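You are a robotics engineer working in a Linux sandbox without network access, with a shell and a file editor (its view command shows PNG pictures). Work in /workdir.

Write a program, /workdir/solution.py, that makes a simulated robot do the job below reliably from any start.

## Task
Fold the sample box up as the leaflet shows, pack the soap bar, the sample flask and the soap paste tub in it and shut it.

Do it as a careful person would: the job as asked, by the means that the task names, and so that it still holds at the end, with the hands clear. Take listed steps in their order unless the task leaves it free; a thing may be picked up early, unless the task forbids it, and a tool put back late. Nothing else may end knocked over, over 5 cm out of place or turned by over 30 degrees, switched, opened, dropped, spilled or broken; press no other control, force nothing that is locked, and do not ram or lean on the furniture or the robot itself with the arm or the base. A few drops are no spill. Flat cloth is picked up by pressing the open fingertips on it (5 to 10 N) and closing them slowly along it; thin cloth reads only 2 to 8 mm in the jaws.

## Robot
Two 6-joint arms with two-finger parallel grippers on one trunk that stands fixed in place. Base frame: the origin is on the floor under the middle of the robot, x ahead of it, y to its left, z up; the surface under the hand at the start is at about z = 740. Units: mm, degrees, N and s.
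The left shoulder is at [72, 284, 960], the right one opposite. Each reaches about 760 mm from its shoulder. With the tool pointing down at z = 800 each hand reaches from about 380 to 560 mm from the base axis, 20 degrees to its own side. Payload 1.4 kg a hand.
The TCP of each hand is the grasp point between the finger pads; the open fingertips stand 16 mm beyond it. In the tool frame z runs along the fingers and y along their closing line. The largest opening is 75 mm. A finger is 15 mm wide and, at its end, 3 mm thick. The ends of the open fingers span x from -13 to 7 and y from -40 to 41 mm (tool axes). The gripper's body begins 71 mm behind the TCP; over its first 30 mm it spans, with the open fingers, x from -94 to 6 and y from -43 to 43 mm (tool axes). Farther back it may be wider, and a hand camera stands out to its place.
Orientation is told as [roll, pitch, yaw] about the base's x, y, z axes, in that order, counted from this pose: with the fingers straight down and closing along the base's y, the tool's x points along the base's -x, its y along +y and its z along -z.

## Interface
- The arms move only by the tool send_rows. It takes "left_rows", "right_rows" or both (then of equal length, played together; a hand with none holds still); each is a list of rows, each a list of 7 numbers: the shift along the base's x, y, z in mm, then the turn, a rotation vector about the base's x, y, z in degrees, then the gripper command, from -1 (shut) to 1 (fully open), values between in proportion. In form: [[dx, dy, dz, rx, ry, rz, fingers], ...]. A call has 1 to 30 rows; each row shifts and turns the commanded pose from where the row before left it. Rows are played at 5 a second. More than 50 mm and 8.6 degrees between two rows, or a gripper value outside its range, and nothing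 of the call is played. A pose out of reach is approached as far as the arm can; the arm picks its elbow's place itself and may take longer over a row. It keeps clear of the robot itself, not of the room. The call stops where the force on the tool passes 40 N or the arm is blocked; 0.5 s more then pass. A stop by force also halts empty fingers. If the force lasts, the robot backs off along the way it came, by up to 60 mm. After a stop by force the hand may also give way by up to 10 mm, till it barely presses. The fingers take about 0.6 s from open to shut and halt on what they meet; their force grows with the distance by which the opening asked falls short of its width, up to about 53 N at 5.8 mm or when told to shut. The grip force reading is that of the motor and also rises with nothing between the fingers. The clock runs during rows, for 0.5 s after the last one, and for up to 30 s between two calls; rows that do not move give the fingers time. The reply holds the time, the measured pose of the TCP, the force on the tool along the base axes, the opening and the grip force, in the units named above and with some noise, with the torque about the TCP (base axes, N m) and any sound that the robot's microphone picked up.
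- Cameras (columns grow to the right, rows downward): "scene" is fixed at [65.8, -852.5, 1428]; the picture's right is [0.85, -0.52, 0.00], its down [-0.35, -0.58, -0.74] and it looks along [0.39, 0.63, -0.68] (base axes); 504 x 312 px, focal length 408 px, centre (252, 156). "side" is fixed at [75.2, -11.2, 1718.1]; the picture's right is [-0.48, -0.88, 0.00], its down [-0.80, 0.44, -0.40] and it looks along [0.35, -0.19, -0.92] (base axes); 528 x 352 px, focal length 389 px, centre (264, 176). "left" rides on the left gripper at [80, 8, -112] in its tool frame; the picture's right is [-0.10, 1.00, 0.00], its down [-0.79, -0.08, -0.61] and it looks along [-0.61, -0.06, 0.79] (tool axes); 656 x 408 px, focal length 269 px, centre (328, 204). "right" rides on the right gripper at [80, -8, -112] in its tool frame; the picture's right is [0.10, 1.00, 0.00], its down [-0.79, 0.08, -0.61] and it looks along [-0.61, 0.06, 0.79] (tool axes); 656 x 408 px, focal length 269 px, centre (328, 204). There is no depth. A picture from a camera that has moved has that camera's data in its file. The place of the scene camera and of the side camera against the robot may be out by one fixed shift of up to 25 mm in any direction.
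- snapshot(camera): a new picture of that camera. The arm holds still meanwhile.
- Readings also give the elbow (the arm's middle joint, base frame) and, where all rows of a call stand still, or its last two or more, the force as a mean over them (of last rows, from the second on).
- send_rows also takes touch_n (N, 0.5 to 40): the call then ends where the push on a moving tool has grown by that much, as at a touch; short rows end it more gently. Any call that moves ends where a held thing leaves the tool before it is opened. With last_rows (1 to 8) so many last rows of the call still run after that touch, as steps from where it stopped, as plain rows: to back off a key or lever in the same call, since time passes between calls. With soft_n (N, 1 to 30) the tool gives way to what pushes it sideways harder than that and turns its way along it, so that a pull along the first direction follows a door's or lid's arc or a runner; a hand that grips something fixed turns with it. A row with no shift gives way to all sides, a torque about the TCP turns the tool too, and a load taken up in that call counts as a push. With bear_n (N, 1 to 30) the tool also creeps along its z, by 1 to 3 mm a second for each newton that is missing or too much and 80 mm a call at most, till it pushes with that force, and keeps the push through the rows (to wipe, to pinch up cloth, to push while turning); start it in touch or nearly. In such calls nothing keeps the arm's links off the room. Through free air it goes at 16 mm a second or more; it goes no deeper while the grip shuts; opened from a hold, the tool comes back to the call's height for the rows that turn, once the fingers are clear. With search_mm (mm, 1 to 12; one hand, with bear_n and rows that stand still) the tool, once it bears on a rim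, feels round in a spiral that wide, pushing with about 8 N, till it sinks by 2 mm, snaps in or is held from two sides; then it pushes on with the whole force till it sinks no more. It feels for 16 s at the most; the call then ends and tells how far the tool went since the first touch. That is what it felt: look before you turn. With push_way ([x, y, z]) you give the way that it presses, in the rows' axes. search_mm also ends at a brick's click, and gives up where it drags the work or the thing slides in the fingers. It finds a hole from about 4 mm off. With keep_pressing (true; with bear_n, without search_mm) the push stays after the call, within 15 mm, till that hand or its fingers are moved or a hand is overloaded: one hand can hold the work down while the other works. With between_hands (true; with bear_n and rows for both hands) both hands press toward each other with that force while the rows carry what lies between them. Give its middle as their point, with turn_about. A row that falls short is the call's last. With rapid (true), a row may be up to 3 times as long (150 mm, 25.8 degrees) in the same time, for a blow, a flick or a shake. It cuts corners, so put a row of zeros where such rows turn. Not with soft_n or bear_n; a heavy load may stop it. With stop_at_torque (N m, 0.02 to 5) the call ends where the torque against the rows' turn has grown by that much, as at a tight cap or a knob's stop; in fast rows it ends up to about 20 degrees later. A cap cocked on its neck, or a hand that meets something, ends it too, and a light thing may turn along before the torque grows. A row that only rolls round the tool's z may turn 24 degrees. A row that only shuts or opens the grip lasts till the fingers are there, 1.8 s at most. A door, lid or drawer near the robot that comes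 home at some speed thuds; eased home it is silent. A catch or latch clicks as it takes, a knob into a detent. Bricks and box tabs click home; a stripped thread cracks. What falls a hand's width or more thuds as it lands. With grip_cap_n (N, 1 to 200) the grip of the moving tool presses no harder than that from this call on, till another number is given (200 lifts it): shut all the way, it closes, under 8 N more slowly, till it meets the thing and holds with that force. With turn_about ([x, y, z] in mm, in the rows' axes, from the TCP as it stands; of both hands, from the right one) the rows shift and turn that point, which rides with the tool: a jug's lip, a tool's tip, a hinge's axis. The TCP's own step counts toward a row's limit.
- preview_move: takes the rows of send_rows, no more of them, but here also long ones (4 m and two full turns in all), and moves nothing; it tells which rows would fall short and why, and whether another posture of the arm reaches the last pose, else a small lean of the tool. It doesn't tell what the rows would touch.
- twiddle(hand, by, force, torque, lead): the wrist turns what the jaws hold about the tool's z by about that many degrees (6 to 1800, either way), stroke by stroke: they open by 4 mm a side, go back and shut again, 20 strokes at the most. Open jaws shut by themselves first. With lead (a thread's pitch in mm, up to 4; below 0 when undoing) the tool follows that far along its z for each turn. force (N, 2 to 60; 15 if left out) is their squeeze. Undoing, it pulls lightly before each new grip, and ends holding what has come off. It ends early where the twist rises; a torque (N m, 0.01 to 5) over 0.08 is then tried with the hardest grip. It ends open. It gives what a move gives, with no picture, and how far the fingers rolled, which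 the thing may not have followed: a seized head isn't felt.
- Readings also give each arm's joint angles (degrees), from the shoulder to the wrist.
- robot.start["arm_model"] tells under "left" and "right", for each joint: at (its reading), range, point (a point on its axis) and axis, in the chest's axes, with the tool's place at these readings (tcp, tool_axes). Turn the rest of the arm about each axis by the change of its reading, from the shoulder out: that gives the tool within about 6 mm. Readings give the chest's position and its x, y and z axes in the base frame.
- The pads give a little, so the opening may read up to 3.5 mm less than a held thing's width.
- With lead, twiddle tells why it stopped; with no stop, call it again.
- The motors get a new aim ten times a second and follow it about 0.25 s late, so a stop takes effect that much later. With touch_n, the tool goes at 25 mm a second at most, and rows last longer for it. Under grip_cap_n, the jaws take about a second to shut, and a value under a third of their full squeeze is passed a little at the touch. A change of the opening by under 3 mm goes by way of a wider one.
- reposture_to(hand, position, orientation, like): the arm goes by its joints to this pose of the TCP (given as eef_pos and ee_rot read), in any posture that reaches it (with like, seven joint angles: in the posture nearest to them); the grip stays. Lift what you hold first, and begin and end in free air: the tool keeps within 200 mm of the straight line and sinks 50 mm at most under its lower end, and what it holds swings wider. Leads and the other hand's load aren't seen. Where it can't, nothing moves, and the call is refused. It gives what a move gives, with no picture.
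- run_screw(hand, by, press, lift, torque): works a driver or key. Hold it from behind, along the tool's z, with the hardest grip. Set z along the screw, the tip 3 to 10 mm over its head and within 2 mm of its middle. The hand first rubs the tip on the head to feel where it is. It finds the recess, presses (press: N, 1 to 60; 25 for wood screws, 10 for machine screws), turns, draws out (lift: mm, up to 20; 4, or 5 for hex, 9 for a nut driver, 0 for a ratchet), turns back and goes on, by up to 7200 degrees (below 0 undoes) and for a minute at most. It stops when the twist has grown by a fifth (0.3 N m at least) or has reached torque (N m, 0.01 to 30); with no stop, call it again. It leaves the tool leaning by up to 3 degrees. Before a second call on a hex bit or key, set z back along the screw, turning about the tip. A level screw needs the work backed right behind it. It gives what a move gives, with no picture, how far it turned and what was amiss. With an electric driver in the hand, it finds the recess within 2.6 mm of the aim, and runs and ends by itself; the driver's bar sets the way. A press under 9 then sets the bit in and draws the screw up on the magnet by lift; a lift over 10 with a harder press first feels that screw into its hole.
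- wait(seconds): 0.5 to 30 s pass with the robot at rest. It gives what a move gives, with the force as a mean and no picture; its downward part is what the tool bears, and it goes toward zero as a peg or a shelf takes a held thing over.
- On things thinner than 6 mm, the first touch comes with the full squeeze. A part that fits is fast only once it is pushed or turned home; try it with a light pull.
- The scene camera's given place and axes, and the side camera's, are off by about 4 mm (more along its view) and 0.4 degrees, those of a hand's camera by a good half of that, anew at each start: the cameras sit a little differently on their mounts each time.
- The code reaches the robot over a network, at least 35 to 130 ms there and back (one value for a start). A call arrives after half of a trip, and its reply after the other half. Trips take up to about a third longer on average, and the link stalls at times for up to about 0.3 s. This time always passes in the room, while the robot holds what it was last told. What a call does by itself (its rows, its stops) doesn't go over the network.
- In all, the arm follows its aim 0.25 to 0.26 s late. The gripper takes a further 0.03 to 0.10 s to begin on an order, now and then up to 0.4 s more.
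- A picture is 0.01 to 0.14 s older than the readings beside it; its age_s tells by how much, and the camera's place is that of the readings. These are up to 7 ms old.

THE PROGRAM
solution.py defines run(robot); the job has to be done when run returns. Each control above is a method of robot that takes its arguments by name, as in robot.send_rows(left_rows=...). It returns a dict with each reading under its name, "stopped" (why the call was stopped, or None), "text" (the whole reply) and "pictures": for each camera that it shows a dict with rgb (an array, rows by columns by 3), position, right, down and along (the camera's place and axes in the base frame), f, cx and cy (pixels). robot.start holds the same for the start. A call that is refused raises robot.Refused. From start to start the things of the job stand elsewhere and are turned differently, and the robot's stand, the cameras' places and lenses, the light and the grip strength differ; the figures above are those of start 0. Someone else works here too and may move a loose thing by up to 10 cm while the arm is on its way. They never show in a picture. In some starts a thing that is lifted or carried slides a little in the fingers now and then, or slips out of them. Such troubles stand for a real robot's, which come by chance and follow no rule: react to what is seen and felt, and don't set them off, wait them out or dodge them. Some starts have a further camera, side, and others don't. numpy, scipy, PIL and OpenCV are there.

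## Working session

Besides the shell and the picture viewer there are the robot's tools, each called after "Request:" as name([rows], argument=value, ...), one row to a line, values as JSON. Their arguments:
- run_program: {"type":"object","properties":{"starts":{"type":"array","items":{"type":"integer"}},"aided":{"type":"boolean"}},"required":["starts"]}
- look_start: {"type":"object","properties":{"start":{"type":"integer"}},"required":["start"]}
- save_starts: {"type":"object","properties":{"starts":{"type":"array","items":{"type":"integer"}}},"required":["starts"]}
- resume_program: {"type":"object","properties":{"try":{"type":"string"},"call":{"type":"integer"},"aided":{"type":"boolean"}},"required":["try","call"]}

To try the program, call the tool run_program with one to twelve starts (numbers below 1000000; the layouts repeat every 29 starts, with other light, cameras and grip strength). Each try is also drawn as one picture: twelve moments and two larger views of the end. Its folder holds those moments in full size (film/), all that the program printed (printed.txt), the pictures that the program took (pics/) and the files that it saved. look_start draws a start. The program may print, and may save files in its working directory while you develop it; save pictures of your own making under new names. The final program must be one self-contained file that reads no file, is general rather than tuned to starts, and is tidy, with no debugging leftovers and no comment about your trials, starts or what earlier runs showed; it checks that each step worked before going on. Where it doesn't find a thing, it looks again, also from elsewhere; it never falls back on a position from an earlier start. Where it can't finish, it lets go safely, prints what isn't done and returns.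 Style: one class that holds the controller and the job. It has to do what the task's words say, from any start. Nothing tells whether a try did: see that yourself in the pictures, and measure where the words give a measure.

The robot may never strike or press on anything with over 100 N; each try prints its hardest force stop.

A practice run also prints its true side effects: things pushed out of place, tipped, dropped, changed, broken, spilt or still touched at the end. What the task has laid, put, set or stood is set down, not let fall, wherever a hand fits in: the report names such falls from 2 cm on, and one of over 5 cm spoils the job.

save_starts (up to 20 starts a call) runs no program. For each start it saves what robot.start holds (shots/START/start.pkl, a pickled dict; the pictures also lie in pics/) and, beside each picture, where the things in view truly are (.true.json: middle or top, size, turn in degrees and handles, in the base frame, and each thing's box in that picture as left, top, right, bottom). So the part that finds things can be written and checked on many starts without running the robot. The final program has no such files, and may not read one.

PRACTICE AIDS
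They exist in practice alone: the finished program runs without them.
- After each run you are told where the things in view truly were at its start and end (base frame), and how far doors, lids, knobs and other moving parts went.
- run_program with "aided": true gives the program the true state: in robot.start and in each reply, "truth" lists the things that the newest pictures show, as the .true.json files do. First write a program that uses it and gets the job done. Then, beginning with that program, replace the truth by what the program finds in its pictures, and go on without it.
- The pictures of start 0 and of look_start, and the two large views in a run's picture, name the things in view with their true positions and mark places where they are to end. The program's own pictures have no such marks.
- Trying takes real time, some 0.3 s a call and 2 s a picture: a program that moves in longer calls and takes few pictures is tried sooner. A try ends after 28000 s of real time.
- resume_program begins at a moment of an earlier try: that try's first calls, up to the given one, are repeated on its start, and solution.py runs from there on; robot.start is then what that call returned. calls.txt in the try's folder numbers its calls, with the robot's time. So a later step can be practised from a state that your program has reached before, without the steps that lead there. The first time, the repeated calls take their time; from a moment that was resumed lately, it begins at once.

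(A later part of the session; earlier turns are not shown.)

```bash
cd /workdir; cat src/47_pack.py; cat src/60_job.py
```

```text
    # ---- packing

    def sample_ways(self, name, grips, first, second):
        """Ways to hold a sample at one of the second places with a grip that also serves at one of the first."""
        keys = [(shift(0, 0, height), SAMPLES[name][0][1] + 12, FREE) for height in (35, 0)]
        ways = []
        for hand in HANDS:
            firsts = self.ways_for(hand, make_stroke(*first, grips, keys, (name,)), self.box)
            if firsts := firsts[:12] + firsts[12::len(firsts) // 24 + 1]:
                shared = np.array([way.grip for way in firsts]), np.array([way.cost for way in firsts])
                ways += self.ways_for(hand, make_stroke(*second, shared, keys, (name,)), self.box)
        return sorted(ways, key=lambda way: way.cost)

    def lying(self, name):
        """Where a sample's underside is, in the box."""
        return inverse(self.box) @ self.items[name] @ shift(0, 0, -SAMPLES[name][0][2] / 2)

    def is_inside(self, name):
        return name in self.items and np.all(np.abs(self.lying(name)[:2, 3]) < (88, 80))

    def is_packed(self, name):
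        """Whether a sample was set down in the box, clear of where the wings and the flap come down, and leaves room for the others."""
        if not self.is_inside(name) or name in self.fallen:
            return False
        (length, width, _), pose = SAMPLES[name][0], self.lying(name)
        reach = np.abs(pose[:2, :2]) @ (length / 2, width / 2) if length > width else width / 2
        off = np.abs(carry(self.slots(name)[0] - pose, np.outer((-0.5, 0.5), (length - width) * EX))[..., :2]).max((1, 2)).min()
        in_way = off > 8 and any(self.slots(other)[1].min() > 4 for other in SAMPLES if not self.is_inside(other))
        return np.all(np.abs(pose[:2, 3] - (0, 7)) + reach < (79, 71)) and pose[2, 3] < 12 and not in_way

    def free_places(self, name, route=()):
        """Places on the mat where a sample can be put down clear of all else, and of the box on a route."""
        x, y, yaw = grid(range(-385, 0, 45), range(-480, 441, 45), range(0, 360, 45))
        places = self.table @ shift(x, y, 0) @ turn(EZ, yaw)
        blocks = BODY + furniture(self.table, 10) + [block for box in (self.box, *route) for block in self.loose_blocks(box, (name,), -9)]
        blocks.append((self.box, (-90, -80, 0), (90, 80, 50)))
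        places = places[(clearance((carry(places, [(-25, 0, 0), (25, 0, 0)]), 28), blocks) > 18) & (places[:, 0, 3] > 220)]
        return inverse(self.box) @ places, np.linalg.norm((places - self.items[name])[:, :3, 3], axis=1) / 400

    def slots(self, name):
        """A sample's places in the box; those that another sample takes up cost most."""
        (length, width, height), across, along = SAMPLES[name]
        x, yaw = grid(across, range(0, 360, 180 if length > width else 30))
        places = shift(x, along, CARD) @ turn(EZ, yaw)
        ends = carry(self.box @ places, [(end * (length - width) / 2, 0, height / 2) for end in (-1, 0, 1)])
        return places, np.clip(-clearance((ends, width / 2), self.room + self.loose_blocks(self.box, (*PANELS, name))), 0, None)

    def plan_transfer(self, name, route):
        """The way to put a sample out of a route's way, or else into the box, if need be by way of a better place on the mat."""
        size, here, slots = SAMPLES[name][0], ([self.lying(name)], [0]), self.slots(name)
        if route:
            return next(iter(self.sample_ways(name, sample_grips(size, True), here, self.free_places(name, route))), None)
        ways = self.sample_ways(name, sample_grips(size, False), here, slots)
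        if not ways or ways[0].cost > 3.5:
            stops = self.sample_ways(name, sample_grips(size, False), slots, self.free_places(name))
            stops = list({way.base.tobytes(): way for way in stops[::-1] if not ways or way.cost < ways[0].cost - 1}.values())
            if stops:
                stops = [way.base for way in stops], [way.cost for way in stops]
                ways = self.sample_ways(name, sample_grips(size, True), here, stops) or ways
        return ways[0] if ways else None

    def drag_stroke(self, name):
        """Shut fingertips on top of a sample that draw it to a freer place within better reach."""
        length, _, height = SAMPLES[name][0]
        bases = shift(*carry(self.items[name], height / 2 * EZ)) @ turn(EZ, range(0, 360, 30))
        ends = carry(bases, [DRAG * EX])
        far = np.linalg.norm(ends[..., :2] - [(60, 300), (60, -300)], axis=-1).min(-1)
        room = np.minimum(clearance((ends, length / 4), BODY + self.room + self.loose_blocks(self.box, (name,), -9)),
                          carry(inverse(self.table), ends[:, 0])[:, 0] - MAT[:, 0].min() - 45)
        grips, costs = stick_grips((0, 30, 45, 55, 62), range(0, 360, 30))
        grips = shift(*-10 * grips[:, :2, 2].T, 0) @ on_corner(grips), costs
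        keys = [(shift(0, 0, 30), 0, FREE), (np.eye(4), 0, -STEADY * EZ), (shift(DRAG, 0, 0), 0, (5, 0, -STEADY))]
        return make_stroke(inverse(self.box) @ bases, np.maximum(far, 560) / 30 + tightness(room, 50), grips, keys, (name,))

    def drag(self, name, way):
        self.come_to(way, way.keys[0], 0)
        self.check_sample(name, self.look(way.hand))
        self.press(way, way.keys[1], STEADY)
        for key in way.keys[1:]:
            self.go(way, key, push=(5, 0, -STEADY), speed=20)
        self.go(way)
        self.go(way, shift(0, 0, 30) @ way.keys[2])
        self.items[name] = shift(*DRAG * (self.box @ way.base)[:3, 0]) @ self.items[name]

    def transfer(self, name, put):
        """Takes a sample to where a way puts it."""
        hand, (length, width, height) = put.hand, SAMPLES[name][0]
        pick = SimpleNamespace(hand=hand, base=self.lying(name), grip=put.grip)

        def held():
            return self.reading[hand + "_width"] > 12

        self.come_to(pick, shift(0, 0, 35), width + 20)
        self.check_sample(name, self.look(hand))
        pick.base = self.lying(name)
        self.go(pick, shift(0, 0, 25))
        self.settle(hand, 2)
        self.go(pick, np.eye(4), speed=30)
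        self.settle(hand, 3, 1)
        self.grip(hand, 0, grip_cap_n=40)
        del self.items[name]
        self.arms[hand].load = carry(inverse(put.grip), [(end * (length - width) / 2, 0, height) for end in (-1, 1)])
        if held() and self.go(pick, shift(0, 0, 20)):
            self.travel(hand, self.joints(hand, self.place_of(put, shift(0, 0, 65 if put.base[2, 3] > 1 else 20))))
        if held():
            self.settle(hand, 2)
            self.go(put, shift(0, 0, 10), speed=40)
        if held():
            self.settle(hand, 2)
            self.go(put, np.eye(4), push=-4 * EZ, speed=12)
        self.fallen = self.fallen - {name} if held() else self.fallen | {name}
        self.arms[hand].load = np.zeros((0, 3))
        self.items[name] = self.tip(hand) @ inverse(put.grip) @ shift(0, 0, height / 2)
        self.go(put)
        self.grip(hand, self.reading[hand + "_width"] + 11, grip_cap_n=200)
        self.move(hand, shift(0, 0, 55) @ self.aim(hand))

    # ---- the job

    def better_place(self, stroke, hold, limit, least):
        """A route to where a stroke costs under a limit, or else the least, with that cost."""
        best = None
        for count, route in enumerate(self.box_routes()):
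            way = self.plan(stroke, route[-1], hold, least)
            if way and self.carry_way(route[-1], []):
                least, best = way.cost, route
            if best and least < limit + count / 200:
                break
        return best, least

    def prepare(self, stroke, hold=None, limit=2.5):
        """The way to do a stroke, after the box has been slid to where that goes well."""
        way = self.plan(stroke, self.box, hold)
        for _ in range(3):
            if way and way.cost < limit + 0.7 or not self.can_slide():
                break
            route, least = self.better_place(stroke, hold, limit, way.cost - 0.7 if way else 99)
            if not route:
                break
            self.clear_way(route)
            self.slide_box(route)
            way, limit = self.plan(stroke, self.box, hold), max(limit, least)
        if not way:
            raise InterruptedError("no arm can get at it")
        return way

    def clear_way(self, route):
        """Puts aside the samples that the box would meet on a route."""
        points = carry(np.array(route), self.card_points()).reshape(-1, 3)
        for name in list(self.items):
            if not self.is_inside(name) and block_distance(points, sample_block(name, self.items[name])).min() < 4:
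                self.pack(name, route)
                self.withdraw()

    def can_slide(self):
        return max(self.angles[name] for name in SIDES) > 40

    def fold_panel(self, name):
        angle = 102 if name == "lid flap" else 140
        while angle > 90 and not self.can_slide() and not self.plan(self.lift_stroke(name, angle - 90), self.box):
            angle -= 10
        way = self.prepare(self.lift_stroke(name, angle - 90))
        if self.angles[name] < 19:
            self.lift(name, way)
        else:
            self.straddle(name, way)
        self.pinch_up(name, way, angle)

    def fold_wing(self, name):
        self.overbent[name] = self.overbent.get(name, 148) + 5
        self.flatten(name, self.prepare(self.lift_stroke(name, 50)), self.overbent[name])

    def fold_ear(self, name):
        start, hold = max(self.angles[name], 0), hold_stroke((-45, 35, 105, 180, 250), STEADY)
        for end in (150, 125, 105, 85, 65):
            way = self.plan(self.ear_stroke(name, start, end), self.box, hold, 5.3)
            if way and (end == 150 or rest_angle(end) > start + 20):
                break
        else:
            end = 150 if start > 20 else 85
            way = self.prepare(self.ear_stroke(name, start, end), hold, 3.8)
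        self.hold_down(way.hold, STEADY)
        self.twist_ear(name, way, start, end)

    def crease_front(self, name):
        way = self.prepare(self.lift_stroke(name, 0, 40), limit=1.8)
        self.lift(name, way)
        self.creased = True
        self.go(way, lift_pose(0, 56, 40), width=60)

    def fold_front(self):
        way = self.prepare(self.roll_stroke(), hold_stroke(), 4.5)
        self.hold_down(way.hold)
        self.roll_front(way)
        self.lock_front(way)

    def fold_back(self):
        way = self.prepare(self.open_stroke(), hold_stroke(), 3.5)
        self.hold_down(way.hold)
        self.raise_lid(way)

    def pack(self, name, route=()):
        self.find_sample(name)
        if self.is_packed(name):
            return
        way = self.plan_transfer(name, route)
        if (not way or way.cost > 7) and not self.is_inside(name) and self.variant % 3 < 2:
            if drag := self.plan(self.drag_stroke(name), self.box):
                return self.drag(name, drag)
        for margin in (-3, -20):
            self.room = furniture(self.table, margin)
            way = way or self.plan_transfer(name, route)
        self.room = furniture(self.table, 10)
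        if not way:
            self.fallen.discard(name)
            raise InterruptedError("no arm can get at it")
        self.transfer(name, way)

    def shut_box(self):
        self.shut_lid(self.prepare(self.shut_stroke(), self.tuck_stroke(), 4))

    def open_steps(self):
        """The steps that are not yet done, in their order, each as its words, its action and the panels that it moves."""
        angles = self.angles
        lid_flat, lid_shut = self.edge("lid")[2] < 32, angles["back wall"] + angles["lid"] > 172
        steps = [(angles[name] < 76, f"fold the {name} up", partial(self.fold_panel, name), [name]) for name in SIDES]
        steps += [(angles[name] < 80 and lid_flat, f"fold the {name} in", partial(self.fold_ear, name), [name]) for name in EARS]
        steps += [(not self.locked and self.edge("inner wall")[2] < (6 if self.creased else 16), "crease the inner wall",
                   partial(self.crease_front, "inner wall"), FRONT[:3]), (not self.locked, "roll the front wall over", self.fold_front, FRONT)]
        for name in WINGS:
            steps += [(lid_flat and angles[name] < 72, f"fold the {name} up", partial(self.fold_panel, name), [name]),
                      (lid_flat and (angles[name] < 90 or name not in self.overbent), f"fold the {name} in", partial(self.fold_wing, name), [name])]
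        steps += [(lid_flat and angles["lid flap"] < 42, "fold the lid flap in", partial(self.fold_panel, "lid flap"), ["lid flap"]),
                  (lid_flat, "fold the back wall up", self.fold_back, LID[:2])]
        steps += [(not lid_shut and not self.is_packed(name), f"pack the {name}", partial(self.pack, name), FRONT[:1]) for name in SAMPLES]
        steps.append((not lid_shut, "shut the lid", self.shut_box, LID[:3]))
        steps = [step for needed, *step in steps if needed]
        if not self.can_slide():
            ways = [self.plan(self.lift_stroke(name, 50), self.box) or self.plan(self.lift_stroke(name, 0), self.box) for name in SIDES]
            if ways[1] and (not ways[0] or ways[1].cost < ways[0].cost):
                steps[:2] = steps[1::-1]
        return steps

    def withdraw(self):
        """Lets go and takes both hands away."""
        for hand, arm in self.arms.items():
            if arm.push.any():
                self.move(hand)
            if self.reading[hand + "_width"] > arm.width + 1.5:
                self.grip(hand, self.reading[hand + "_width"] + 14, grip_cap_n=200)
        for hand in sorted(HANDS, key=lambda hand: -self.aim(hand)[2, 3]):
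            height = self.aim(hand)[2, 3] - TABLE
            if height < 30:
                self.move(hand, self.aim(hand) @ shift(0, 0, height - 40))
            self.travel(hand, REST)

    def work(self):
        self.survey()
        self.observe()
        tries = Counter()
        while steps := self.open_steps():
            words, action, focus = steps[0]
            if tries[words] > 6:
                print("Not done:", "; ".join(step[0] for step in steps))
                return
            self.variant = tries[words]
            tries[words] += 1
            self.attempt(words, action, focus)
        print("The box is folded, packed and shut.")

    def attempt(self, words, action, focus):
        try:
            action()
        except (InterruptedError, self.robot.Refused) as trouble:
            print(f"Could not {words}: {trouble}")
        self.withdraw()
        self.observe(focus)
```

```bash
cd /workdir; cat src/40_fold.py src/45_front.py
```

```text
    # ---- folding

    def place_of(self, way, key):
        return self.box @ way.base @ key @ way.grip

    def go(self, way, *keys, push=FREE, **options):
        """Moves along keys of a stroke."""
        return self.move(way.hand, *(self.place_of(way, key) for key in keys), push=(self.box @ way.base)[:3, :3] @ push, **options)

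    def follow(self, way, keys, **options):
        """Plays keys of a stroke, one a row."""
        rows = [(self.joints(way.hand, self.place_of(way, key)), width, np.r_[(self.box @ way.base)[:3, :3] @ push, FREE])
                for key, width, push in keys]
        return self.play({way.hand: rows}, **options)

    def reached(self, way):
        """The key of a stroke at which the hand truly is."""
        return inverse(self.box @ way.base) @ self.tip(way.hand) @ inverse(way.grip)

    def come_to(self, way, key, width):
        goal = self.joints(way.hand, self.place_of(way, key))
        if not self.travel(way.hand, goal, width):
            self.arms[way.hand].misses.append(goal)
            raise InterruptedError("the arm was stopped on its way")

    def approach(self, way, key, width):
        """Comes to a stroke's first key and takes a last look at the box from there."""
        self.come_to(way, key, width)
        self.check_box(way)

    def check_box(self, way):
        """Sets the box's place right by a hand's camera; it must still be near where it was."""
        state, found, against = refine_box([self.look(way.hand)], self.box_state(), np.r_[4, 4, 2, np.full(len(PANELS), 1.5)])
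        box = on_table(*state[:3])
        if against > 0.4 * found + 40 or np.linalg.norm(gap(self.box @ way.base, box @ way.base)) > 15:
            raise InterruptedError("the box is not where it was")
        self.put_box(box)

    def press(self, way, key, force, at=FREE):
        """Sets the fingertips down gently at a key and presses there."""
        self.go(way, shift(0, 0, 6) @ key, speed=30)
        self.settle(way.hand, 3.5, 2)
        self.go(way, key, push=-3 * EZ, speed=5)
        if not self.bear(way.hand, -force * EZ, at):
            self.arms[way.hand].misses.append(self.arms[way.hand].aim)
            raise InterruptedError("the arm could not press there")

    def hold_down(self, hold, force=HOLD):
        self.approach(hold, shift(0, 0, 25), 0)
        self.press(hold, np.eye(4), force)

    def along(self, name):
        """Bases along the part of a crease where its panel has the full width, with their costs."""
        places = np.linspace(-1, 1, 5) * (24 if "wing" in name or name in FRONT else 50)
        return shift(0, 15 * ("wing" in name), 0) @ self.crease(name) @ shift(places, 0, 0), (places / 100) ** 2

    def lift_stroke(self, name, tilt, least=0):
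        length = PANELS[name][4]
        keys = [(lift_pose(-3, length, 25), length + 18, FREE), (lift_pose(-3, length), length + 18, -PRESS * EZ),
                (lift_pose(45, length - 4), length + 4, -PRESS * EZ)]
        keys += [(turn(EX, part) @ pinch_pose(length, least), least, -4 * EZ) for part in (0, tilt)]
        return make_stroke(*self.along(name), jaw_grips(range(-30, 31, 10)), keys, FRONT[:3] if name in FRONT else (name,))

    def lift(self, name, way):
        """Grips a flat panel between its edge and its crease and tilts it up."""
        length, outward = PANELS[name][4], np.sign(way.grip[1, 1]) * EY
        way = SimpleNamespace(**vars(way) | {"base": way.base @ shift(0, (0, 2.5, -1.5)[self.variant % 3], 0)})

        def held():
            return self.reading[way.hand + "_gripper_force"] > 8 and self.reading[way.hand + "_width"] > length - 16

        self.approach(way, lift_pose(-3, length, 25), length + 18)
        self.press(way, lift_pose(-3, length, 1), 10, at=-16 * outward)
        self.grip(way.hand, length + 4, grip_cap_n=200)
        sink = np.clip(self.reached(way)[2, 3] - 2, -8, 0)
        self.go(way, lift_pose(-2, length, sink + 1), push=-PRESS * EZ, at=-12 * outward)
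        self.grip(way.hand, length - 22, grip_cap_n=(19, 16, 22, 16)[self.variant % 4])
        width = self.reading[way.hand + "_width"]
        if held():
            self.go(way, *(lift_pose(part, width, sink - 1) for part in np.linspace(0, 45, 4)), push=-PRESS * EZ, at=-width / 2 * outward, speed=30)
            self.note(self.robot.wait(seconds=12))
        lifted, width = held(), self.reading[way.hand + "_width"]
        self.grip(way.hand, width + 7, grip_cap_n=200)
        if not lifted:
            raise InterruptedError("the card slipped out of the fingers")
        self.go(way, *(lift_pose(part, width + 7, 1) for part in (30, 15, 0)), push=-6 * EZ, at=-width / 2 * outward, speed=30)
        self.angles[name] = 23

    def straddle(self, name, way):
        """Lowers the jaws over a panel that stands ajar."""
        width = ajar_width(self.angles[name])
        key = pinch_pose(PANELS[name][4], width)
        self.approach(way, shift(0, 0, 35) @ key, width + 22)
        self.go(way, key, speed=30)

    def pinch_up(self, name, way, angle):
        """Shuts the jaws on a panel that stands ajar, which sets it upright, and bends it on to an angle."""
        length = PANELS[name][4]
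        widths = np.linspace(min(length - 8, ajar_width(self.angles[name]) + 6), 0, 15)
        keys = [(pinch_pose(length, width), 0, -5 * EZ) for width in widths]
        self.grip(way.hand, 0, grip_cap_n=18)
        self.follow(way, keys, grip_cap_n=35)
        self.check_card(way.hand)
        tilted = turn(EX, np.linspace(0, angle - 90, 5)) @ keys[-1][0]
        self.go(way, *tilted, push=-6 * EZ, speed=30)
        self.note(self.robot.wait(seconds=15))
        self.angles[name] = rest_angle(angle)
        self.go(way, *tilted[::-1], push=-4 * EZ, speed=40)
        self.grip(way.hand, 30, grip_cap_n=200)
        self.go(way, shift(0, 0, 35) @ tilted[0])

    def check_card(self, hand):
        if not 1 < self.reading[hand + "_width"] < 9:
            raise InterruptedError("the card is not between the fingers")

    def flatten(self, name, way, angle):
        """Presses a standing panel over to an angle with the back of the leaning fingers."""
        def key(part):
            edge = carry(turn(EX, part), (0, PANELS[name][4], -CARD / 2))
            tip = edge - carry(turn(EX, max(part, 142)), 11 * EY)
            return shift(*tip) @ turn(EX, 42) @ shift(0, 3, 0), 0, -np.interp(part, (80, 95), (3, 8)) * EZ

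        self.approach(way, shift(0, 6, 25) @ key(80)[0], 0)
        self.go(way, key(80)[0], speed=25)
        self.follow(way, [key(part) for part in range(80, 126, 2)])
        for part in range(126, 176, 2):
            self.follow(way, [key(part)])
            tip = self.reached(way)[:3, 3]
            if np.degrees(np.arctan2(tip[2] + 1.5, tip[1])) > angle:
                break
        self.note(self.robot.wait(seconds=10))
        self.angles[name] = rest_angle(angle)
        self.go(way, *(key(back)[0] for back in (part, 140, 120)), shift(0, 6, 25) @ key(100)[0], speed=40)

    @staticmethod
    def ear_pose(name, angle, height=0):
        """Jaws astride an ear at an angle, from the foot of its crease."""
        return turn(EZ, np.prod(np.sign(PANELS[name][1])) * angle) @ shift(37, 0, 31 + height)

    def ear_stroke(self, name, start, end):
        """Jaws that turn an ear, held so that the fingers' broad end is not wedged between ear and side."""
        across, along = np.sign(PANELS[name][1])
        base = shift(91.5 * across, 78.2 * along, CARD / 2) @ turn(EY, 3 * across) @ turn(EZ, 90 * along)
        keys = [(self.ear_pose(name, start, 40), 36, FREE)] + [(self.ear_pose(name, a), 30, FREE) for a in np.linspace(start, end, 5)]
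        grips, costs = jaw_grips()
        wedged = (grips[:, 0, 0] > 0) & (grips[:, 0, 2] > (0.05 if end > 125 else 0.4 if end > 85 else 1))
        return make_stroke([base], [0], (grips[~wedged], costs[~wedged]), keys, (name, PANELS[name][0]))

    def twist_ear(self, name, way, start, end):
        """Pinches an ear and turns it about its crease."""
        self.approach(way, self.ear_pose(name, start, 40), 36)
        self.go(way, self.ear_pose(name, start), speed=40)
        self.settle(way.hand, 2.5)
        self.grip(way.hand, 0, grip_cap_n=45)
        self.check_card(way.hand)
        back = max(start, 0.6 * end)
        self.follow(way, [(self.ear_pose(name, angle), 0, -4 * EZ) for angle in np.linspace(start, end, int(end - start) // 4)])
        self.note(self.robot.wait(seconds=10))
        self.angles[name] = rest_angle(end)
        self.follow(way, [(self.ear_pose(name, angle), 0, -4 * EZ) for angle in np.linspace(end, back, 12)])
        self.go(way)
        self.grip(way.hand, 30, grip_cap_n=200)
        self.go(way, self.ear_pose(name, back, 40))

    def pinch_grips(self, name, places, depth=20):
        """Jaws astride a raised panel."""
        grips, costs = jaw_grips()
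        edge = self.crease(name) @ turn(EX, self.angles[name] - 90) @ shift(places, 0, PANELS[name][4] - depth)
        return (edge[:, None] @ grips).reshape(-1, 4, 4), np.tile(costs, len(places))

    def carry_way(self, box, route):
        """The best way to slide the box along a route by one of its sides."""
        keys, ways = [(shift(0, 0, 30), 30, FREE)] + [(inverse(box) @ pose, 30, FREE) for pose in (box, *route)], []
        for name in SIDES:
            grips, costs = self.pinch_grips(name, (-45, 0, 45))
            clear = clearance(hand_balls(box @ grips, 30), self.room + self.loose_blocks(box, (name,))) > 6
            if self.angles[name] > 40 and clear.any():
                moving = *PANELS, *filter(self.is_inside, self.items)
                ways.append(self.plan(make_stroke([np.eye(4)], [0], (grips[clear], costs[clear]), keys, moving), box))
        return min(filter(None, ways), key=lambda way: way.cost, default=None)

    def slide_box(self, route):
        """Slides the box along a route, in several goes where one grip cannot take it all the way."""
        while route:
            legs = (route[:count] for count in range(len(route), 0, -1))
            way, leg = next(((way, leg) for leg in legs if (way := self.carry_way(self.box, leg))), (None, None))
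            if not way:
                return
            keys, route = inverse(self.box) @ np.array(leg), route[len(leg):]
            self.approach(way, shift(0, 0, 30), 30)
            self.go(way, np.eye(4), speed=40)
            self.grip(way.hand, 0, grip_cap_n=30)
            self.check_card(way.hand)
            if not self.go(way, *shift(0, 0, 1.5) @ keys, speed=50):
                self.put_box(self.box @ self.reached(way))
                raise InterruptedError("the box did not come along")
            self.settle(way.hand, 3)
            self.grip(way.hand, 30, grip_cap_n=200)
            self.go(way, shift(0, 0, 35) @ keys[-1])
            self.put_box(self.box @ keys[-1])
            self.withdraw()
            self.observe()

    def put_box(self, pose):
        """Notes a new pose of the box, and so of the samples in it."""
        box = on_table(*pose[:2, 3], heading(pose))
        self.items.update({name: box @ inverse(self.box) @ self.items[name] for name in self.items if self.is_inside(name)})
        self.box = box

    @staticmethod
    def raise_key(angle):
        """A key with a fingertip under the inner wall, pushing the front wall up to an angle."""
        edge = carry(turn(EX, angle) @ shift(0, 49.1, 0) @ turn(EX, np.interp(angle, (0, 10), (30, 40))), (0, 52.6, -4.5))
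        tip = edge - carry(turn(EX, max(72, angle + 40)), np.interp(angle, (4, 40, 88), (16, 25, 21)) * EY)
        tip = np.maximum(tip - np.interp(angle, (0, 16), (6, 0)) * EY, (0, -99, 3))
        push = carry(turn(EX, np.interp(angle, (30, 88), (55, 120))), np.interp(angle, (-1, 12, 40, 60), (0, 4.5, 3.2, 2.8)) * EZ)
        width = np.interp(angle, (35, 80), (0, 50))
        return shift(*tip) @ turn(EX, -np.interp(angle, (5, 40), (27, 35))) @ shift(0, width / 2, 0), width, push

    @staticmethod
    def hook_key(angle):
        """A key with the fingers astride the corner of front wall and inner wall, pushing it up to an angle."""
        tip = carry(turn(EX, angle), (0, np.interp(angle, (50, 86), (42, 38)), -2))
        return shift(*tip) @ turn(EX, -45) @ shift(0, -17, 0), 34, carry(turn(EX, angle + 15), angle / 35 * EZ)

    @staticmethod
    def roll_key(angle):
        """A key with the inner fingertip rolling the inner wall over while the other comes to back the front wall."""
        tilt, width, inward, down = (np.interp(angle, (40, 55, 75, 100, 130), values) for values in (
            (35, 35, 30, 18, 8), (50, 48, 41, 34, 27), (2.8, 3, 2.4, 1.8, 2), (2, 5, 7, 8.5, 10)))
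        tip = carry(shift(0, 1.5, 55.6) @ turn(EX, angle), (0, 2.5, 27))
        return shift(*tip) @ turn(EX, -tilt) @ shift(0, width / 2, 0), width, (0, -inward, -down)

    def raise_keys(self):
        """The keys that push the front wall up from where it stands, after one at which the fingers are still clear of it."""
        wall = self.angles["front wall"]
        low = wall < 15 or sum(self.angles[name] for name in FRONT[:3]) < 75
        keys = list(map(self.raise_key, range(-1, 90, 2)) if low else map(self.hook_key, np.linspace(wall - 5, 86, 32)))
        return [(shift(0, 24 if low else 50, 0) @ keys[0][0], keys[0][1], FREE), *keys]

    def roll_stroke(self):
        """Jaws near one end of the front wall, with the gripper's body over the other end, where it comes down at last."""
        clear, *keys = self.raise_keys()
        keys = [(shift(0, 0, 25) @ clear[0], *clear[1:]), clear, keys[8], keys[30], self.roll_key(50), self.roll_key(95),
                (shift(0, -3.4, 15), 26, -10 * EZ), (shift(0, -3.4, 8), 12, -15 * EZ), (shift(0, -3.4, 66), 30, FREE)]
        place, pitch, flip = grid((-45, -65), range(-20, 11, 10), (0, 180))
        pitches = np.where(np.arange(len(keys)) < len(keys) - 2, pitch[:, None], 20)
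        grips = (turn(EZ, flip) @ shift(place, 0, 1))[:, None] @ turn(EY, pitches) @ DOWN
        return make_stroke([self.crease("front wall")], [0], (grips, (pitch / 30) ** 2 + (place / 100) ** 2), keys, FRONT + SIDES)

    def roll_front(self, way):
        """Pushes the front wall up, rolls the inner wall over the ears and pinches both together."""
        (clear, width, _), *keys = self.raise_keys()
        self.approach(way, shift(0, 0, 25) @ clear, width)
        self.go(way, clear, speed=40)
        self.settle(way.hand, 2)
        self.go(way, keys[0][0], speed=25)
        self.follow(way, keys)
        hook = np.clip(self.angles["wall top"] + self.angles["inner wall"], 40, 80)
        for chunk in np.array_split(np.linspace(hook, 130, 30), 3):
            if abs((self.tip(way.hand) - self.aim(way.hand))[2, 3]) > 20:
                raise InterruptedError("the fingers slipped off the inner wall")
            self.follow(way, [self.roll_key(angle) for angle in chunk])
        keys = [(shift(0, y, z) @ turn(EX, tilt), 0, -10 * EZ) for y, z, tilt in np.linspace((-8, 30, -6), (-3.4, 22, 0), 5)]
        self.follow(way, keys, grip_cap_n=30)
        self.grip(way.hand, 0)
        self.grip(way.hand, 0, grip_cap_n=200)
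        self.note(self.robot.wait(seconds=4))
        if not 6.5 < self.reading[way.hand + "_width"] < 12:
            raise InterruptedError("the inner wall did not come down")
        self.angles.update(dict.fromkeys(FRONT[:3], 90))

    def lock_front(self, way):
        """Bears on the rolled wall with the gripper's body, and squeezes it till its tabs click into the floor."""
        key = shift(0, self.reached(way)[1, 3] + 3.4, 0) @ way.keys[-2]
        self.grip(way.hand, 13)
        self.go(way, key, speed=25)
        for force in (14, 23, 25, 27, 27, 27):
            self.go(way, key, push=-force * EZ, at=RAIL)
            self.locked = self.clicks > 1
            self.grip(way.hand, 0)
            self.grip(way.hand, 13)
            if self.locked:
                self.angles.update(dict.fromkeys(FRONT + SIDES, 89.5))
                break
        self.go(way)
        self.grip(way.hand, 30)
        self.go(way, way.keys[-1])
```

```bash
cd /workdir; cat src/00_head.py
```

```text
"""Folds the sample box, packs the three soap samples in it and shuts it."""
from collections import Counter
from contextlib import suppress
from functools import partial
from types import SimpleNamespace

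import cv2
import numpy as np
from scipy.optimize import least_squares
from scipy.sparse.csgraph import dijkstra
from scipy.spatial import cKDTree
from scipy.spatial.transform import Rotation

HANDS = ("left", "right")
SIGN = {"left": 1, "right": -1}
OTHER = {"left": "right", "right": "left"}
EX, EY, EZ = np.eye(3)
DOWN = np.diag([-1.0, 1.0, -1.0, 1.0])
TABLE = 740.0
CARD = 2.8
TIP = 16.0
HOLD = 20.0
STEADY = 12.0
PRESS = 23.0
BITE = 14.0
FORK, WIDE_FORK = 46.0, 74.0
TUCK = 110.0
DRAG = 75.0
LONGEST_LEAD = 116.0
FREE = np.zeros(3)
RAIL = np.array([-94.0, 0, -82])
STIFFNESS = np.array([80.0, 80, 80, 10, 10, 10])
FRICTION = np.array([0.43, 0.66, 0.88, 0.97, 0.78, 0.75])
LOAD_FRICTION = np.array([0, 0.073, 0, 0, 0, 0])
SAG = np.array([0, 0.025, 0.02, 0, 1.1, 0])
JOINT_RANGE = np.array([[-148, 173], [-88, 118], [2, 175], [-88, 88], [2, 178], [-118, 118]], float)
LINKS = ((20, 0, 0), (0, 0, 264), (245, 0, 60), (74, 0, 0), (0, 0, 0), (166.3 + TIP, 0, -44))
BODY = [(np.eye(4), (-50, -450, 790), (182, 450, 875)), (np.eye(4), (0, -45, 0), (105, 45, 1800)),
        (np.eye(4), (0, 240, 860), (120, 360, 1010)), (np.eye(4), (0, -360, 860), (120, -240, 1010))]
REST = np.array([-10.0, -12, 95, 80, 90, 0])
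FINGER_BALLS = np.array([(-6, 12, -66, 13), (-45, 12, -68, 12), (-84, 12, -78, 12), (-2, 6, -38, 8), (-17, 5, -36, 7),
                         (-33, 5, -45, 7), (-22, 2, -26, 4), (-62, 8, -70, 10)], float)
HAND_BALLS = np.array([(x, y, -89, 14) for x in (-11, -47, -83) for y in (-32, 0, 32)]
                      + [(-44, 0, z, 30) for z in (-120, -150, -182)] + [(30, 0, -137, 12), (84, 0, -134, 22)], float)
ARM_BALLS = {1: np.array([(0, 0, z, 42) for z in (140, 200, 264)], float),
             2: np.array([(x, 0, 60, 36) for x in (60, 110, 155, 200, 245)], float),
             3: np.array([(74, 0, 72, 40), (35, 0, 25, 32)], float)}

CELL, MAP = 7, 170
# The free part of the mat, from the middle of the leaflet; x points to the wall behind it.
MAT = np.array([(100, -545), (100, -210), (-96, -210), (-96, 210), (100, 210), (100, 535), (-450, 535), (-450, -545)], float)
# Each panel: its parent, the middle of its crease, the way it lies from there, its half length and its width.
PANELS = {
    "left side": ("floor", (-91.5, 0), 180, 78.2, 49), "right side": ("floor", (91.5, 0), 0, 78.2, 49),
    "left front ear": ("left side", (-115.8, -78.2), -90, 22.7, 58.8),
    "right front ear": ("right side", (115.8, -78.2), -90, 22.7, 58.8),
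    "left back ear": ("left side", (-115.8, 78.2), 90, 22.7, 55.3),
    "right back ear": ("right side", (115.8, 78.2), 90, 22.7, 55.3),
    "front wall": ("floor", (0, -81.5), -90, 90.5, 49.1), "wall top": ("front wall", (0, -130.6), -90, 87, 6.8),
    "inner wall": ("wall top", (0, -137.4), -90, 87, 45.8), "back wall": ("floor", (0, 81.5), 90, 90.5, 49),
    "lid": ("back wall", (0, 130.5), 90, 87, 152.9), "lid flap": ("lid", (0, 283.4), 90, 80, 40.1),
    "left lid wing": ("lid", (-87, 207), 180, 69, 39), "right lid wing": ("lid", (87, 207), 0, 69, 39)}
SIDES, EARS, WINGS = (tuple(name for name in PANELS if kind in name) for kind in ("side", "ear", "wing"))
FRONT = ("front wall", "wall top", "inner wall", "left front ear", "right front ear")
LID = ("back wall", "lid", "lid flap", "left lid wing", "right lid wing")
# Each sample: its size, the places across the box that it may take, and its place along the box.
SAMPLES = {"sample flask": ((100, 42, 21), (-18, 0, 18), 44), "soap bar": ((78, 50, 22), (-33, 33), -18),
           "soap paste tub": ((55, 55, 21), (-44, 44, -40, 40), -20)}
# The colours of each sample: a hue, how far it may be off, and the least saturation.
HUES = {"sample flask": ((210, 22, 0.5), (355, 12, 0.5)), "soap bar": ((130, 25, 0.45),), "soap paste tub": ((22, 11, 0.45),)}
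# Half of the flat blank's outline, from the middle of its floor; the lid lies toward +y.
OUTLINE = np.array([
    (0, -183.2), (32.5, -183.2), (34.5, -186.2), (66.5, -186.2), (68.5, -183.2), (87, -183.2), (87, -138),
    (np.nan, np.nan), (93, -137), (129, -137), (138.5, -115), (138.5, -78.2), (140.5, -78.2), (140.5, 78.2),
    (138.5, 78.2), (138.5, 109), (128.7, 133.5), (93, 133.5), (np.nan, np.nan), (93.9, 137.9), (101.5, 142.7),
    (109, 150.7), (115, 159.3), (120.5, 169.5), (126, 183), (126, 261.4), (87, 276), (np.nan, np.nan),
    (80.4, 283.4), (71, 323.5), (0, 323.5)])
BLANK = np.array([corner for corner in np.r_[OUTLINE, OUTLINE[::-1] * (-1, 1)] if np.isfinite(corner[0])], np.float32)
# Silhouette of one open finger as its hand's camera sees it, from the TCP in tool axes.
FINGER = np.array([
    (6, 61.4, -59.2), (6, 61.5, -51.7), (6, 52.1, -28.9), (6, 44.7, -11.2), (6, 40.1, 15), (6, 37.5, 15.6),
    (-5.2, 37.5, 16), (-19.1, 37.5, 0.2), (-35.7, 37.5, -25.2)])


def unit(v):
    v = np.asarray(v, float)
    return v / np.maximum(np.linalg.norm(v, axis=-1, keepdims=True), 1e-9)


def turn(axis, degrees):
    """Pose, or poses, turned about a unit axis through the origin."""
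    x, y, z = axis
    cross = np.array([[0, -z, y, 0], [z, 0, -x, 0], [-y, x, 0, 0], [0, 0, 0, 0]])
    angle = np.radians(np.asarray(degrees, float))[..., None, None]
    return np.eye(4) + np.sin(angle) * cross + (1 - np.cos(angle)) * (cross @ cross)


def frame(rotation=np.eye(3), origin=(0, 0, 0)):
    pose = np.eye(4)
    pose[:3, :3], pose[:3, 3] = rotation[:3, :3], origin
    return pose


def shift(x, y, z):
    pose = np.tile(np.eye(4), np.broadcast(x, y, z).shape + (1, 1))
    pose[..., 0, 3], pose[..., 1, 3], pose[..., 2, 3] = x, y, z
    return pose


def grid(*ranges):
    """All combinations of the ranges' values, as one flat array for each range."""
    return [part.ravel().astype(float) for part in np.meshgrid(*ranges, indexing="ij")]


COMPASS = turn(EZ, np.arange(5, 360, 10))[:, :3, 0]


def inverse(pose):
    return np.linalg.inv(pose)


def carry(pose, points):
    """A point or a row of points, taken along by a pose or by each of many poses."""
    points = np.asarray(points, float)
    origin = pose[..., :3, 3] if points.ndim == 1 else pose[..., None, :3, 3]
    return points @ np.swapaxes(pose[..., :3, :3], -1, -2) + origin


def gap(start, end):
    """Shift and rotation vector (degrees) that lead from one pose to another."""
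    spin = Rotation.from_matrix(end[:3, :3] @ start[:3, :3].T).as_rotvec(degrees=True)
    return np.r_[end[:3, 3] - start[:3, 3], spin]


def nudge(pose, step):
    """The pose after a shift and a turn about its own origin."""
    angle = np.linalg.norm(step[3:])
    return frame(turn(unit(step[3:]), angle) @ pose, pose[:3, 3] + step[:3])


def on_table(x, y, yaw):
    return shift(x, y, TABLE) @ turn(EZ, yaw)


def heading(pose):
    return np.degrees(np.arctan2(pose[1, 0], pose[0, 0]))


def joint_axes(hand):
    return -SIGN[hand] * EZ, EY, EY, EY, SIGN[hand] * EZ, -SIGN[hand] * EX


def links(hand, q):
    """Poses of an arm's six links, each from its joint, and last that of the fingertips."""
    pose, poses = shift(60, 300 * SIGN[hand], 960), []
    for axis, angle, link in zip(joint_axes(hand), np.moveaxis(q - (0, 0, 90, 0, 90, 0), -1, 0), LINKS):
        poses.append(pose @ turn(axis, angle))
        pose = poses[-1] @ shift(*link)
    return poses + [pose @ turn(EY, 90)]


def forward(hand, q):
    return links(hand, q)[-1]


def joints_for(hand, pose):
    """Joint angles for fingertip poses; out of reach, the elbow comes out under its range."""
    side = SIGN[hand]
    x, y, z = np.moveaxis(carry(pose, (-44, 0, -166.3 - TIP)) - (60, 300 * side, 960), -1, 0)
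    yaw = np.arctan2(y, x)
    local = turn(EZ, -np.degrees(yaw)) @ pose
    pitch = (np.arctan2(-local[..., 2, 2], local[..., 0, 2]) + np.pi / 2) % (2 * np.pi) - np.pi / 2
    swing = np.arcsin(np.clip(local[..., 1, 2], -1, 1))
    out, up = np.hypot(x, y) - 20 - 74 * np.cos(pitch), z + 74 * np.sin(pitch)
    upper, fore = 264.0, np.hypot(245, 60)
    cosine = (out ** 2 + up ** 2 - upper ** 2 - fore ** 2) / (2 * upper * fore)
    bend = np.arccos(np.clip(cosine, -1, 1)) - np.arccosh(np.maximum(cosine, 1))
    shoulder = np.arctan2(out, up) - np.arctan2(fore * np.sin(bend), upper + fore * np.cos(bend))
    elbow = bend + np.arctan2(60, 245)
    rest = turn(EZ, -np.degrees(swing)) @ turn(EY, -np.degrees(pitch)) @ local
    return np.degrees(np.stack([-side * yaw, shoulder, elbow, pitch - shoulder - elbow + np.pi / 2,
                                np.pi / 2 + side * swing, -side * np.arctan2(rest[..., 2, 1], rest[..., 1, 1])], -1))


def leeway(q):
    """Degrees left to the nearest joint limit or to the stretched elbow."""
    return np.minimum(np.minimum(q - JOINT_RANGE[:, 0], JOINT_RANGE[:, 1] - q).min(-1), (q[..., 2] - 24) / 2)


def joint_torque(hand, poses, point, force):
    """Torque in N m on each joint from a force at a point."""
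    return np.stack([(np.cross(pose[..., :3, :3] @ axis, point - pose[..., :3, 3]) * force).sum(-1)
                     for pose, axis in zip(poses, joint_axes(hand))], -1) / 1000


def lead_for(hand, q, force, at=FREE):
    """How far the command has to lead the joints to push with a force, and the share of it that they are given."""
    poses = links(hand, q)
    lead = np.degrees(joint_torque(hand, poses, carry(poses[6], at), force) / STIFFNESS)
    share = LONGEST_LEAD / np.maximum(np.linalg.norm(carry(forward(hand, q + lead) - poses[6], -TIP * EZ), axis=-1), LONGEST_LEAD)
    return lead * share[..., None], share


def weight_torque(hand, q):
    """Rough torque of the arm's own weight on each joint."""
    poses = links(hand, q)
    points = np.array(poses)[:, :3, 3]
    centres = (points[1] + points[2]) / 2, (points[2] + points[3]) / 2, points[4], points[4] + 70 * poses[6][:3, 2]
    return sum(joint_torque(hand, poses, centre, -weight * EZ) * (np.arange(6) <= link)
               for link, centre, weight in zip((1, 2, 3, 4), centres, (13.7, 9.8, 7.8, 6.9)))


def hand_balls(tip, width):
    """Balls (centre, radius) that cover a gripper and its camera, but for the ends of the fingers."""
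    fingers = [carry(tip @ shift(0, side * width / 2, 0), FINGER_BALLS[:, :3] * (1, side, 1)) for side in (1, -1)]
    return (np.concatenate(fingers + [carry(tip, HAND_BALLS[:, :3])], -2),
            np.r_[FINGER_BALLS[:, 3], FINGER_BALLS[:, 3], HAND_BALLS[:, 3]])


def tip_balls(tip, width):
    """Balls that cover the ends of the fingers."""
    ends = [carry(tip @ shift(0, side * (width / 2 + 1), 0), [(2, 0, -4), (-5, 0, -6), (2, 0, -16), (-14, 0, -16)]) for side in (1, -1)]
    return np.concatenate(ends, -2), np.full(8, 4)


def arm_balls(hand, q, width):
    poses = links(hand, q)
    parts = [hand_balls(poses[6], width)] + [(carry(poses[link], balls[:, :3]), balls[:, 3]) for link, balls in ARM_BALLS.items()]
    return np.concatenate([centres for centres, _ in parts], -2), np.concatenate([radii for _, radii in parts])


def block_distance(points, block):
    """Distance of points from a block, given as its pose with its lowest and highest corner."""
    pose, low, high = block
    local = (points - pose[:3, 3]) @ pose[:3, :3]
    beyond = np.maximum(low - local, local - high)
    return np.linalg.norm(np.maximum(beyond, 0), axis=-1) + np.minimum(beyond.max(-1), 0)


def sample_block(name, pose):
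    return pose, *np.outer((-0.5, 0.5), SAMPLES[name][0])


def clearance(balls, blocks):
    """Least distance between a set of balls, or each of many sets, and some blocks."""
    centres, radii = balls
    return np.min([(block_distance(centres, block) - radii).min(-1) for block in blocks], 0, initial=999)


def ball_distance(balls, others):
    """Least distance between each set of balls and one other set."""
    (centres, radii), (points, sizes) = balls, others
    squares = (centres ** 2).sum(-1)[..., None] - 2 * centres @ points.T + (points ** 2).sum(-1)
    return (np.sqrt(np.abs(squares)) - radii[:, None] - sizes).min((-1, -2))


def tightness(spare, ample):
    """What it costs to have less room to spare than is ample."""
    return 4 * np.clip(1 - spare / ample, 0, 1) ** 3 + 99 * (spare < 0)


def flat_crease(name):
    """A crease's frame on the flat blank: x along it, y toward its panel, z up."""
    _, middle, way, _, _ = PANELS[name]
    return shift(*middle, CARD / 2) @ turn(EZ, way - 90)


def rest_angle(bend):
    """The angle to which a crease springs back after it was bent so far."""
    return 0.6 * bend - 1


def folded(angles):
    """For each panel, the pose that takes it from the flat blank to where the folds put it."""
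    poses = {"floor": np.eye(4)}
    for name, (parent, *_) in PANELS.items():
        poses[name] = poses[parent] @ flat_crease(name) @ turn(EX, angles[name]) @ inverse(flat_crease(name))
    return poses


def project(view, camera, points):
    """Pixels of points as a camera at the given pose sees them."""
    local = (points - camera[:3, 3]) @ camera[:3, :3]
    return local[..., :2] / np.maximum(local[..., 2:], 1) * view["f"] + (view["cx"] - 0.5, view["cy"] - 0.5)


def unproject(view, camera, pixels, height):
    """Points at a height that the pixels show."""
    flat = (np.asarray(pixels, float) - (view["cx"] - 0.5, view["cy"] - 0.5)) / view["f"]
    rays = flat @ camera[:3, :2].T + camera[:3, 2]
    return camera[:3, 3] + rays * (height - camera[2, 3]) / np.minimum(rays[..., 2:], -1e-3)


def sample(image, pixels, outside=np.nan):
    grid = np.asarray(pixels, np.float32).reshape(-1, pixels.shape[-2], 2)
    values = cv2.remap(image, grid, None, cv2.INTER_LINEAR, borderValue=(outside,) * 3)
    return values.reshape(pixels.shape[:-1] + image.shape[2:])


def edge_points(corners, spacing):
    """Points along the lines that join some corners on the blank's upper face, each with its outward normal."""
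    points = []
    for a, b in zip(corners, corners[1:]):
        length = np.linalg.norm(b - a)
        if length > 6:
            way, count = (b - a) / length, max(1, int(length / spacing))
            for along in (np.arange(count) + 0.5) / count * (length - 2) + 1:
                points.append([(*(a + along * way), CARD), (way[1], -way[0], 0)])
    return np.array(points)


def outline_points(spacing):
    half = edge_points(OUTLINE, spacing)
    return np.r_[half, half * (-1, 1, 1)]
```

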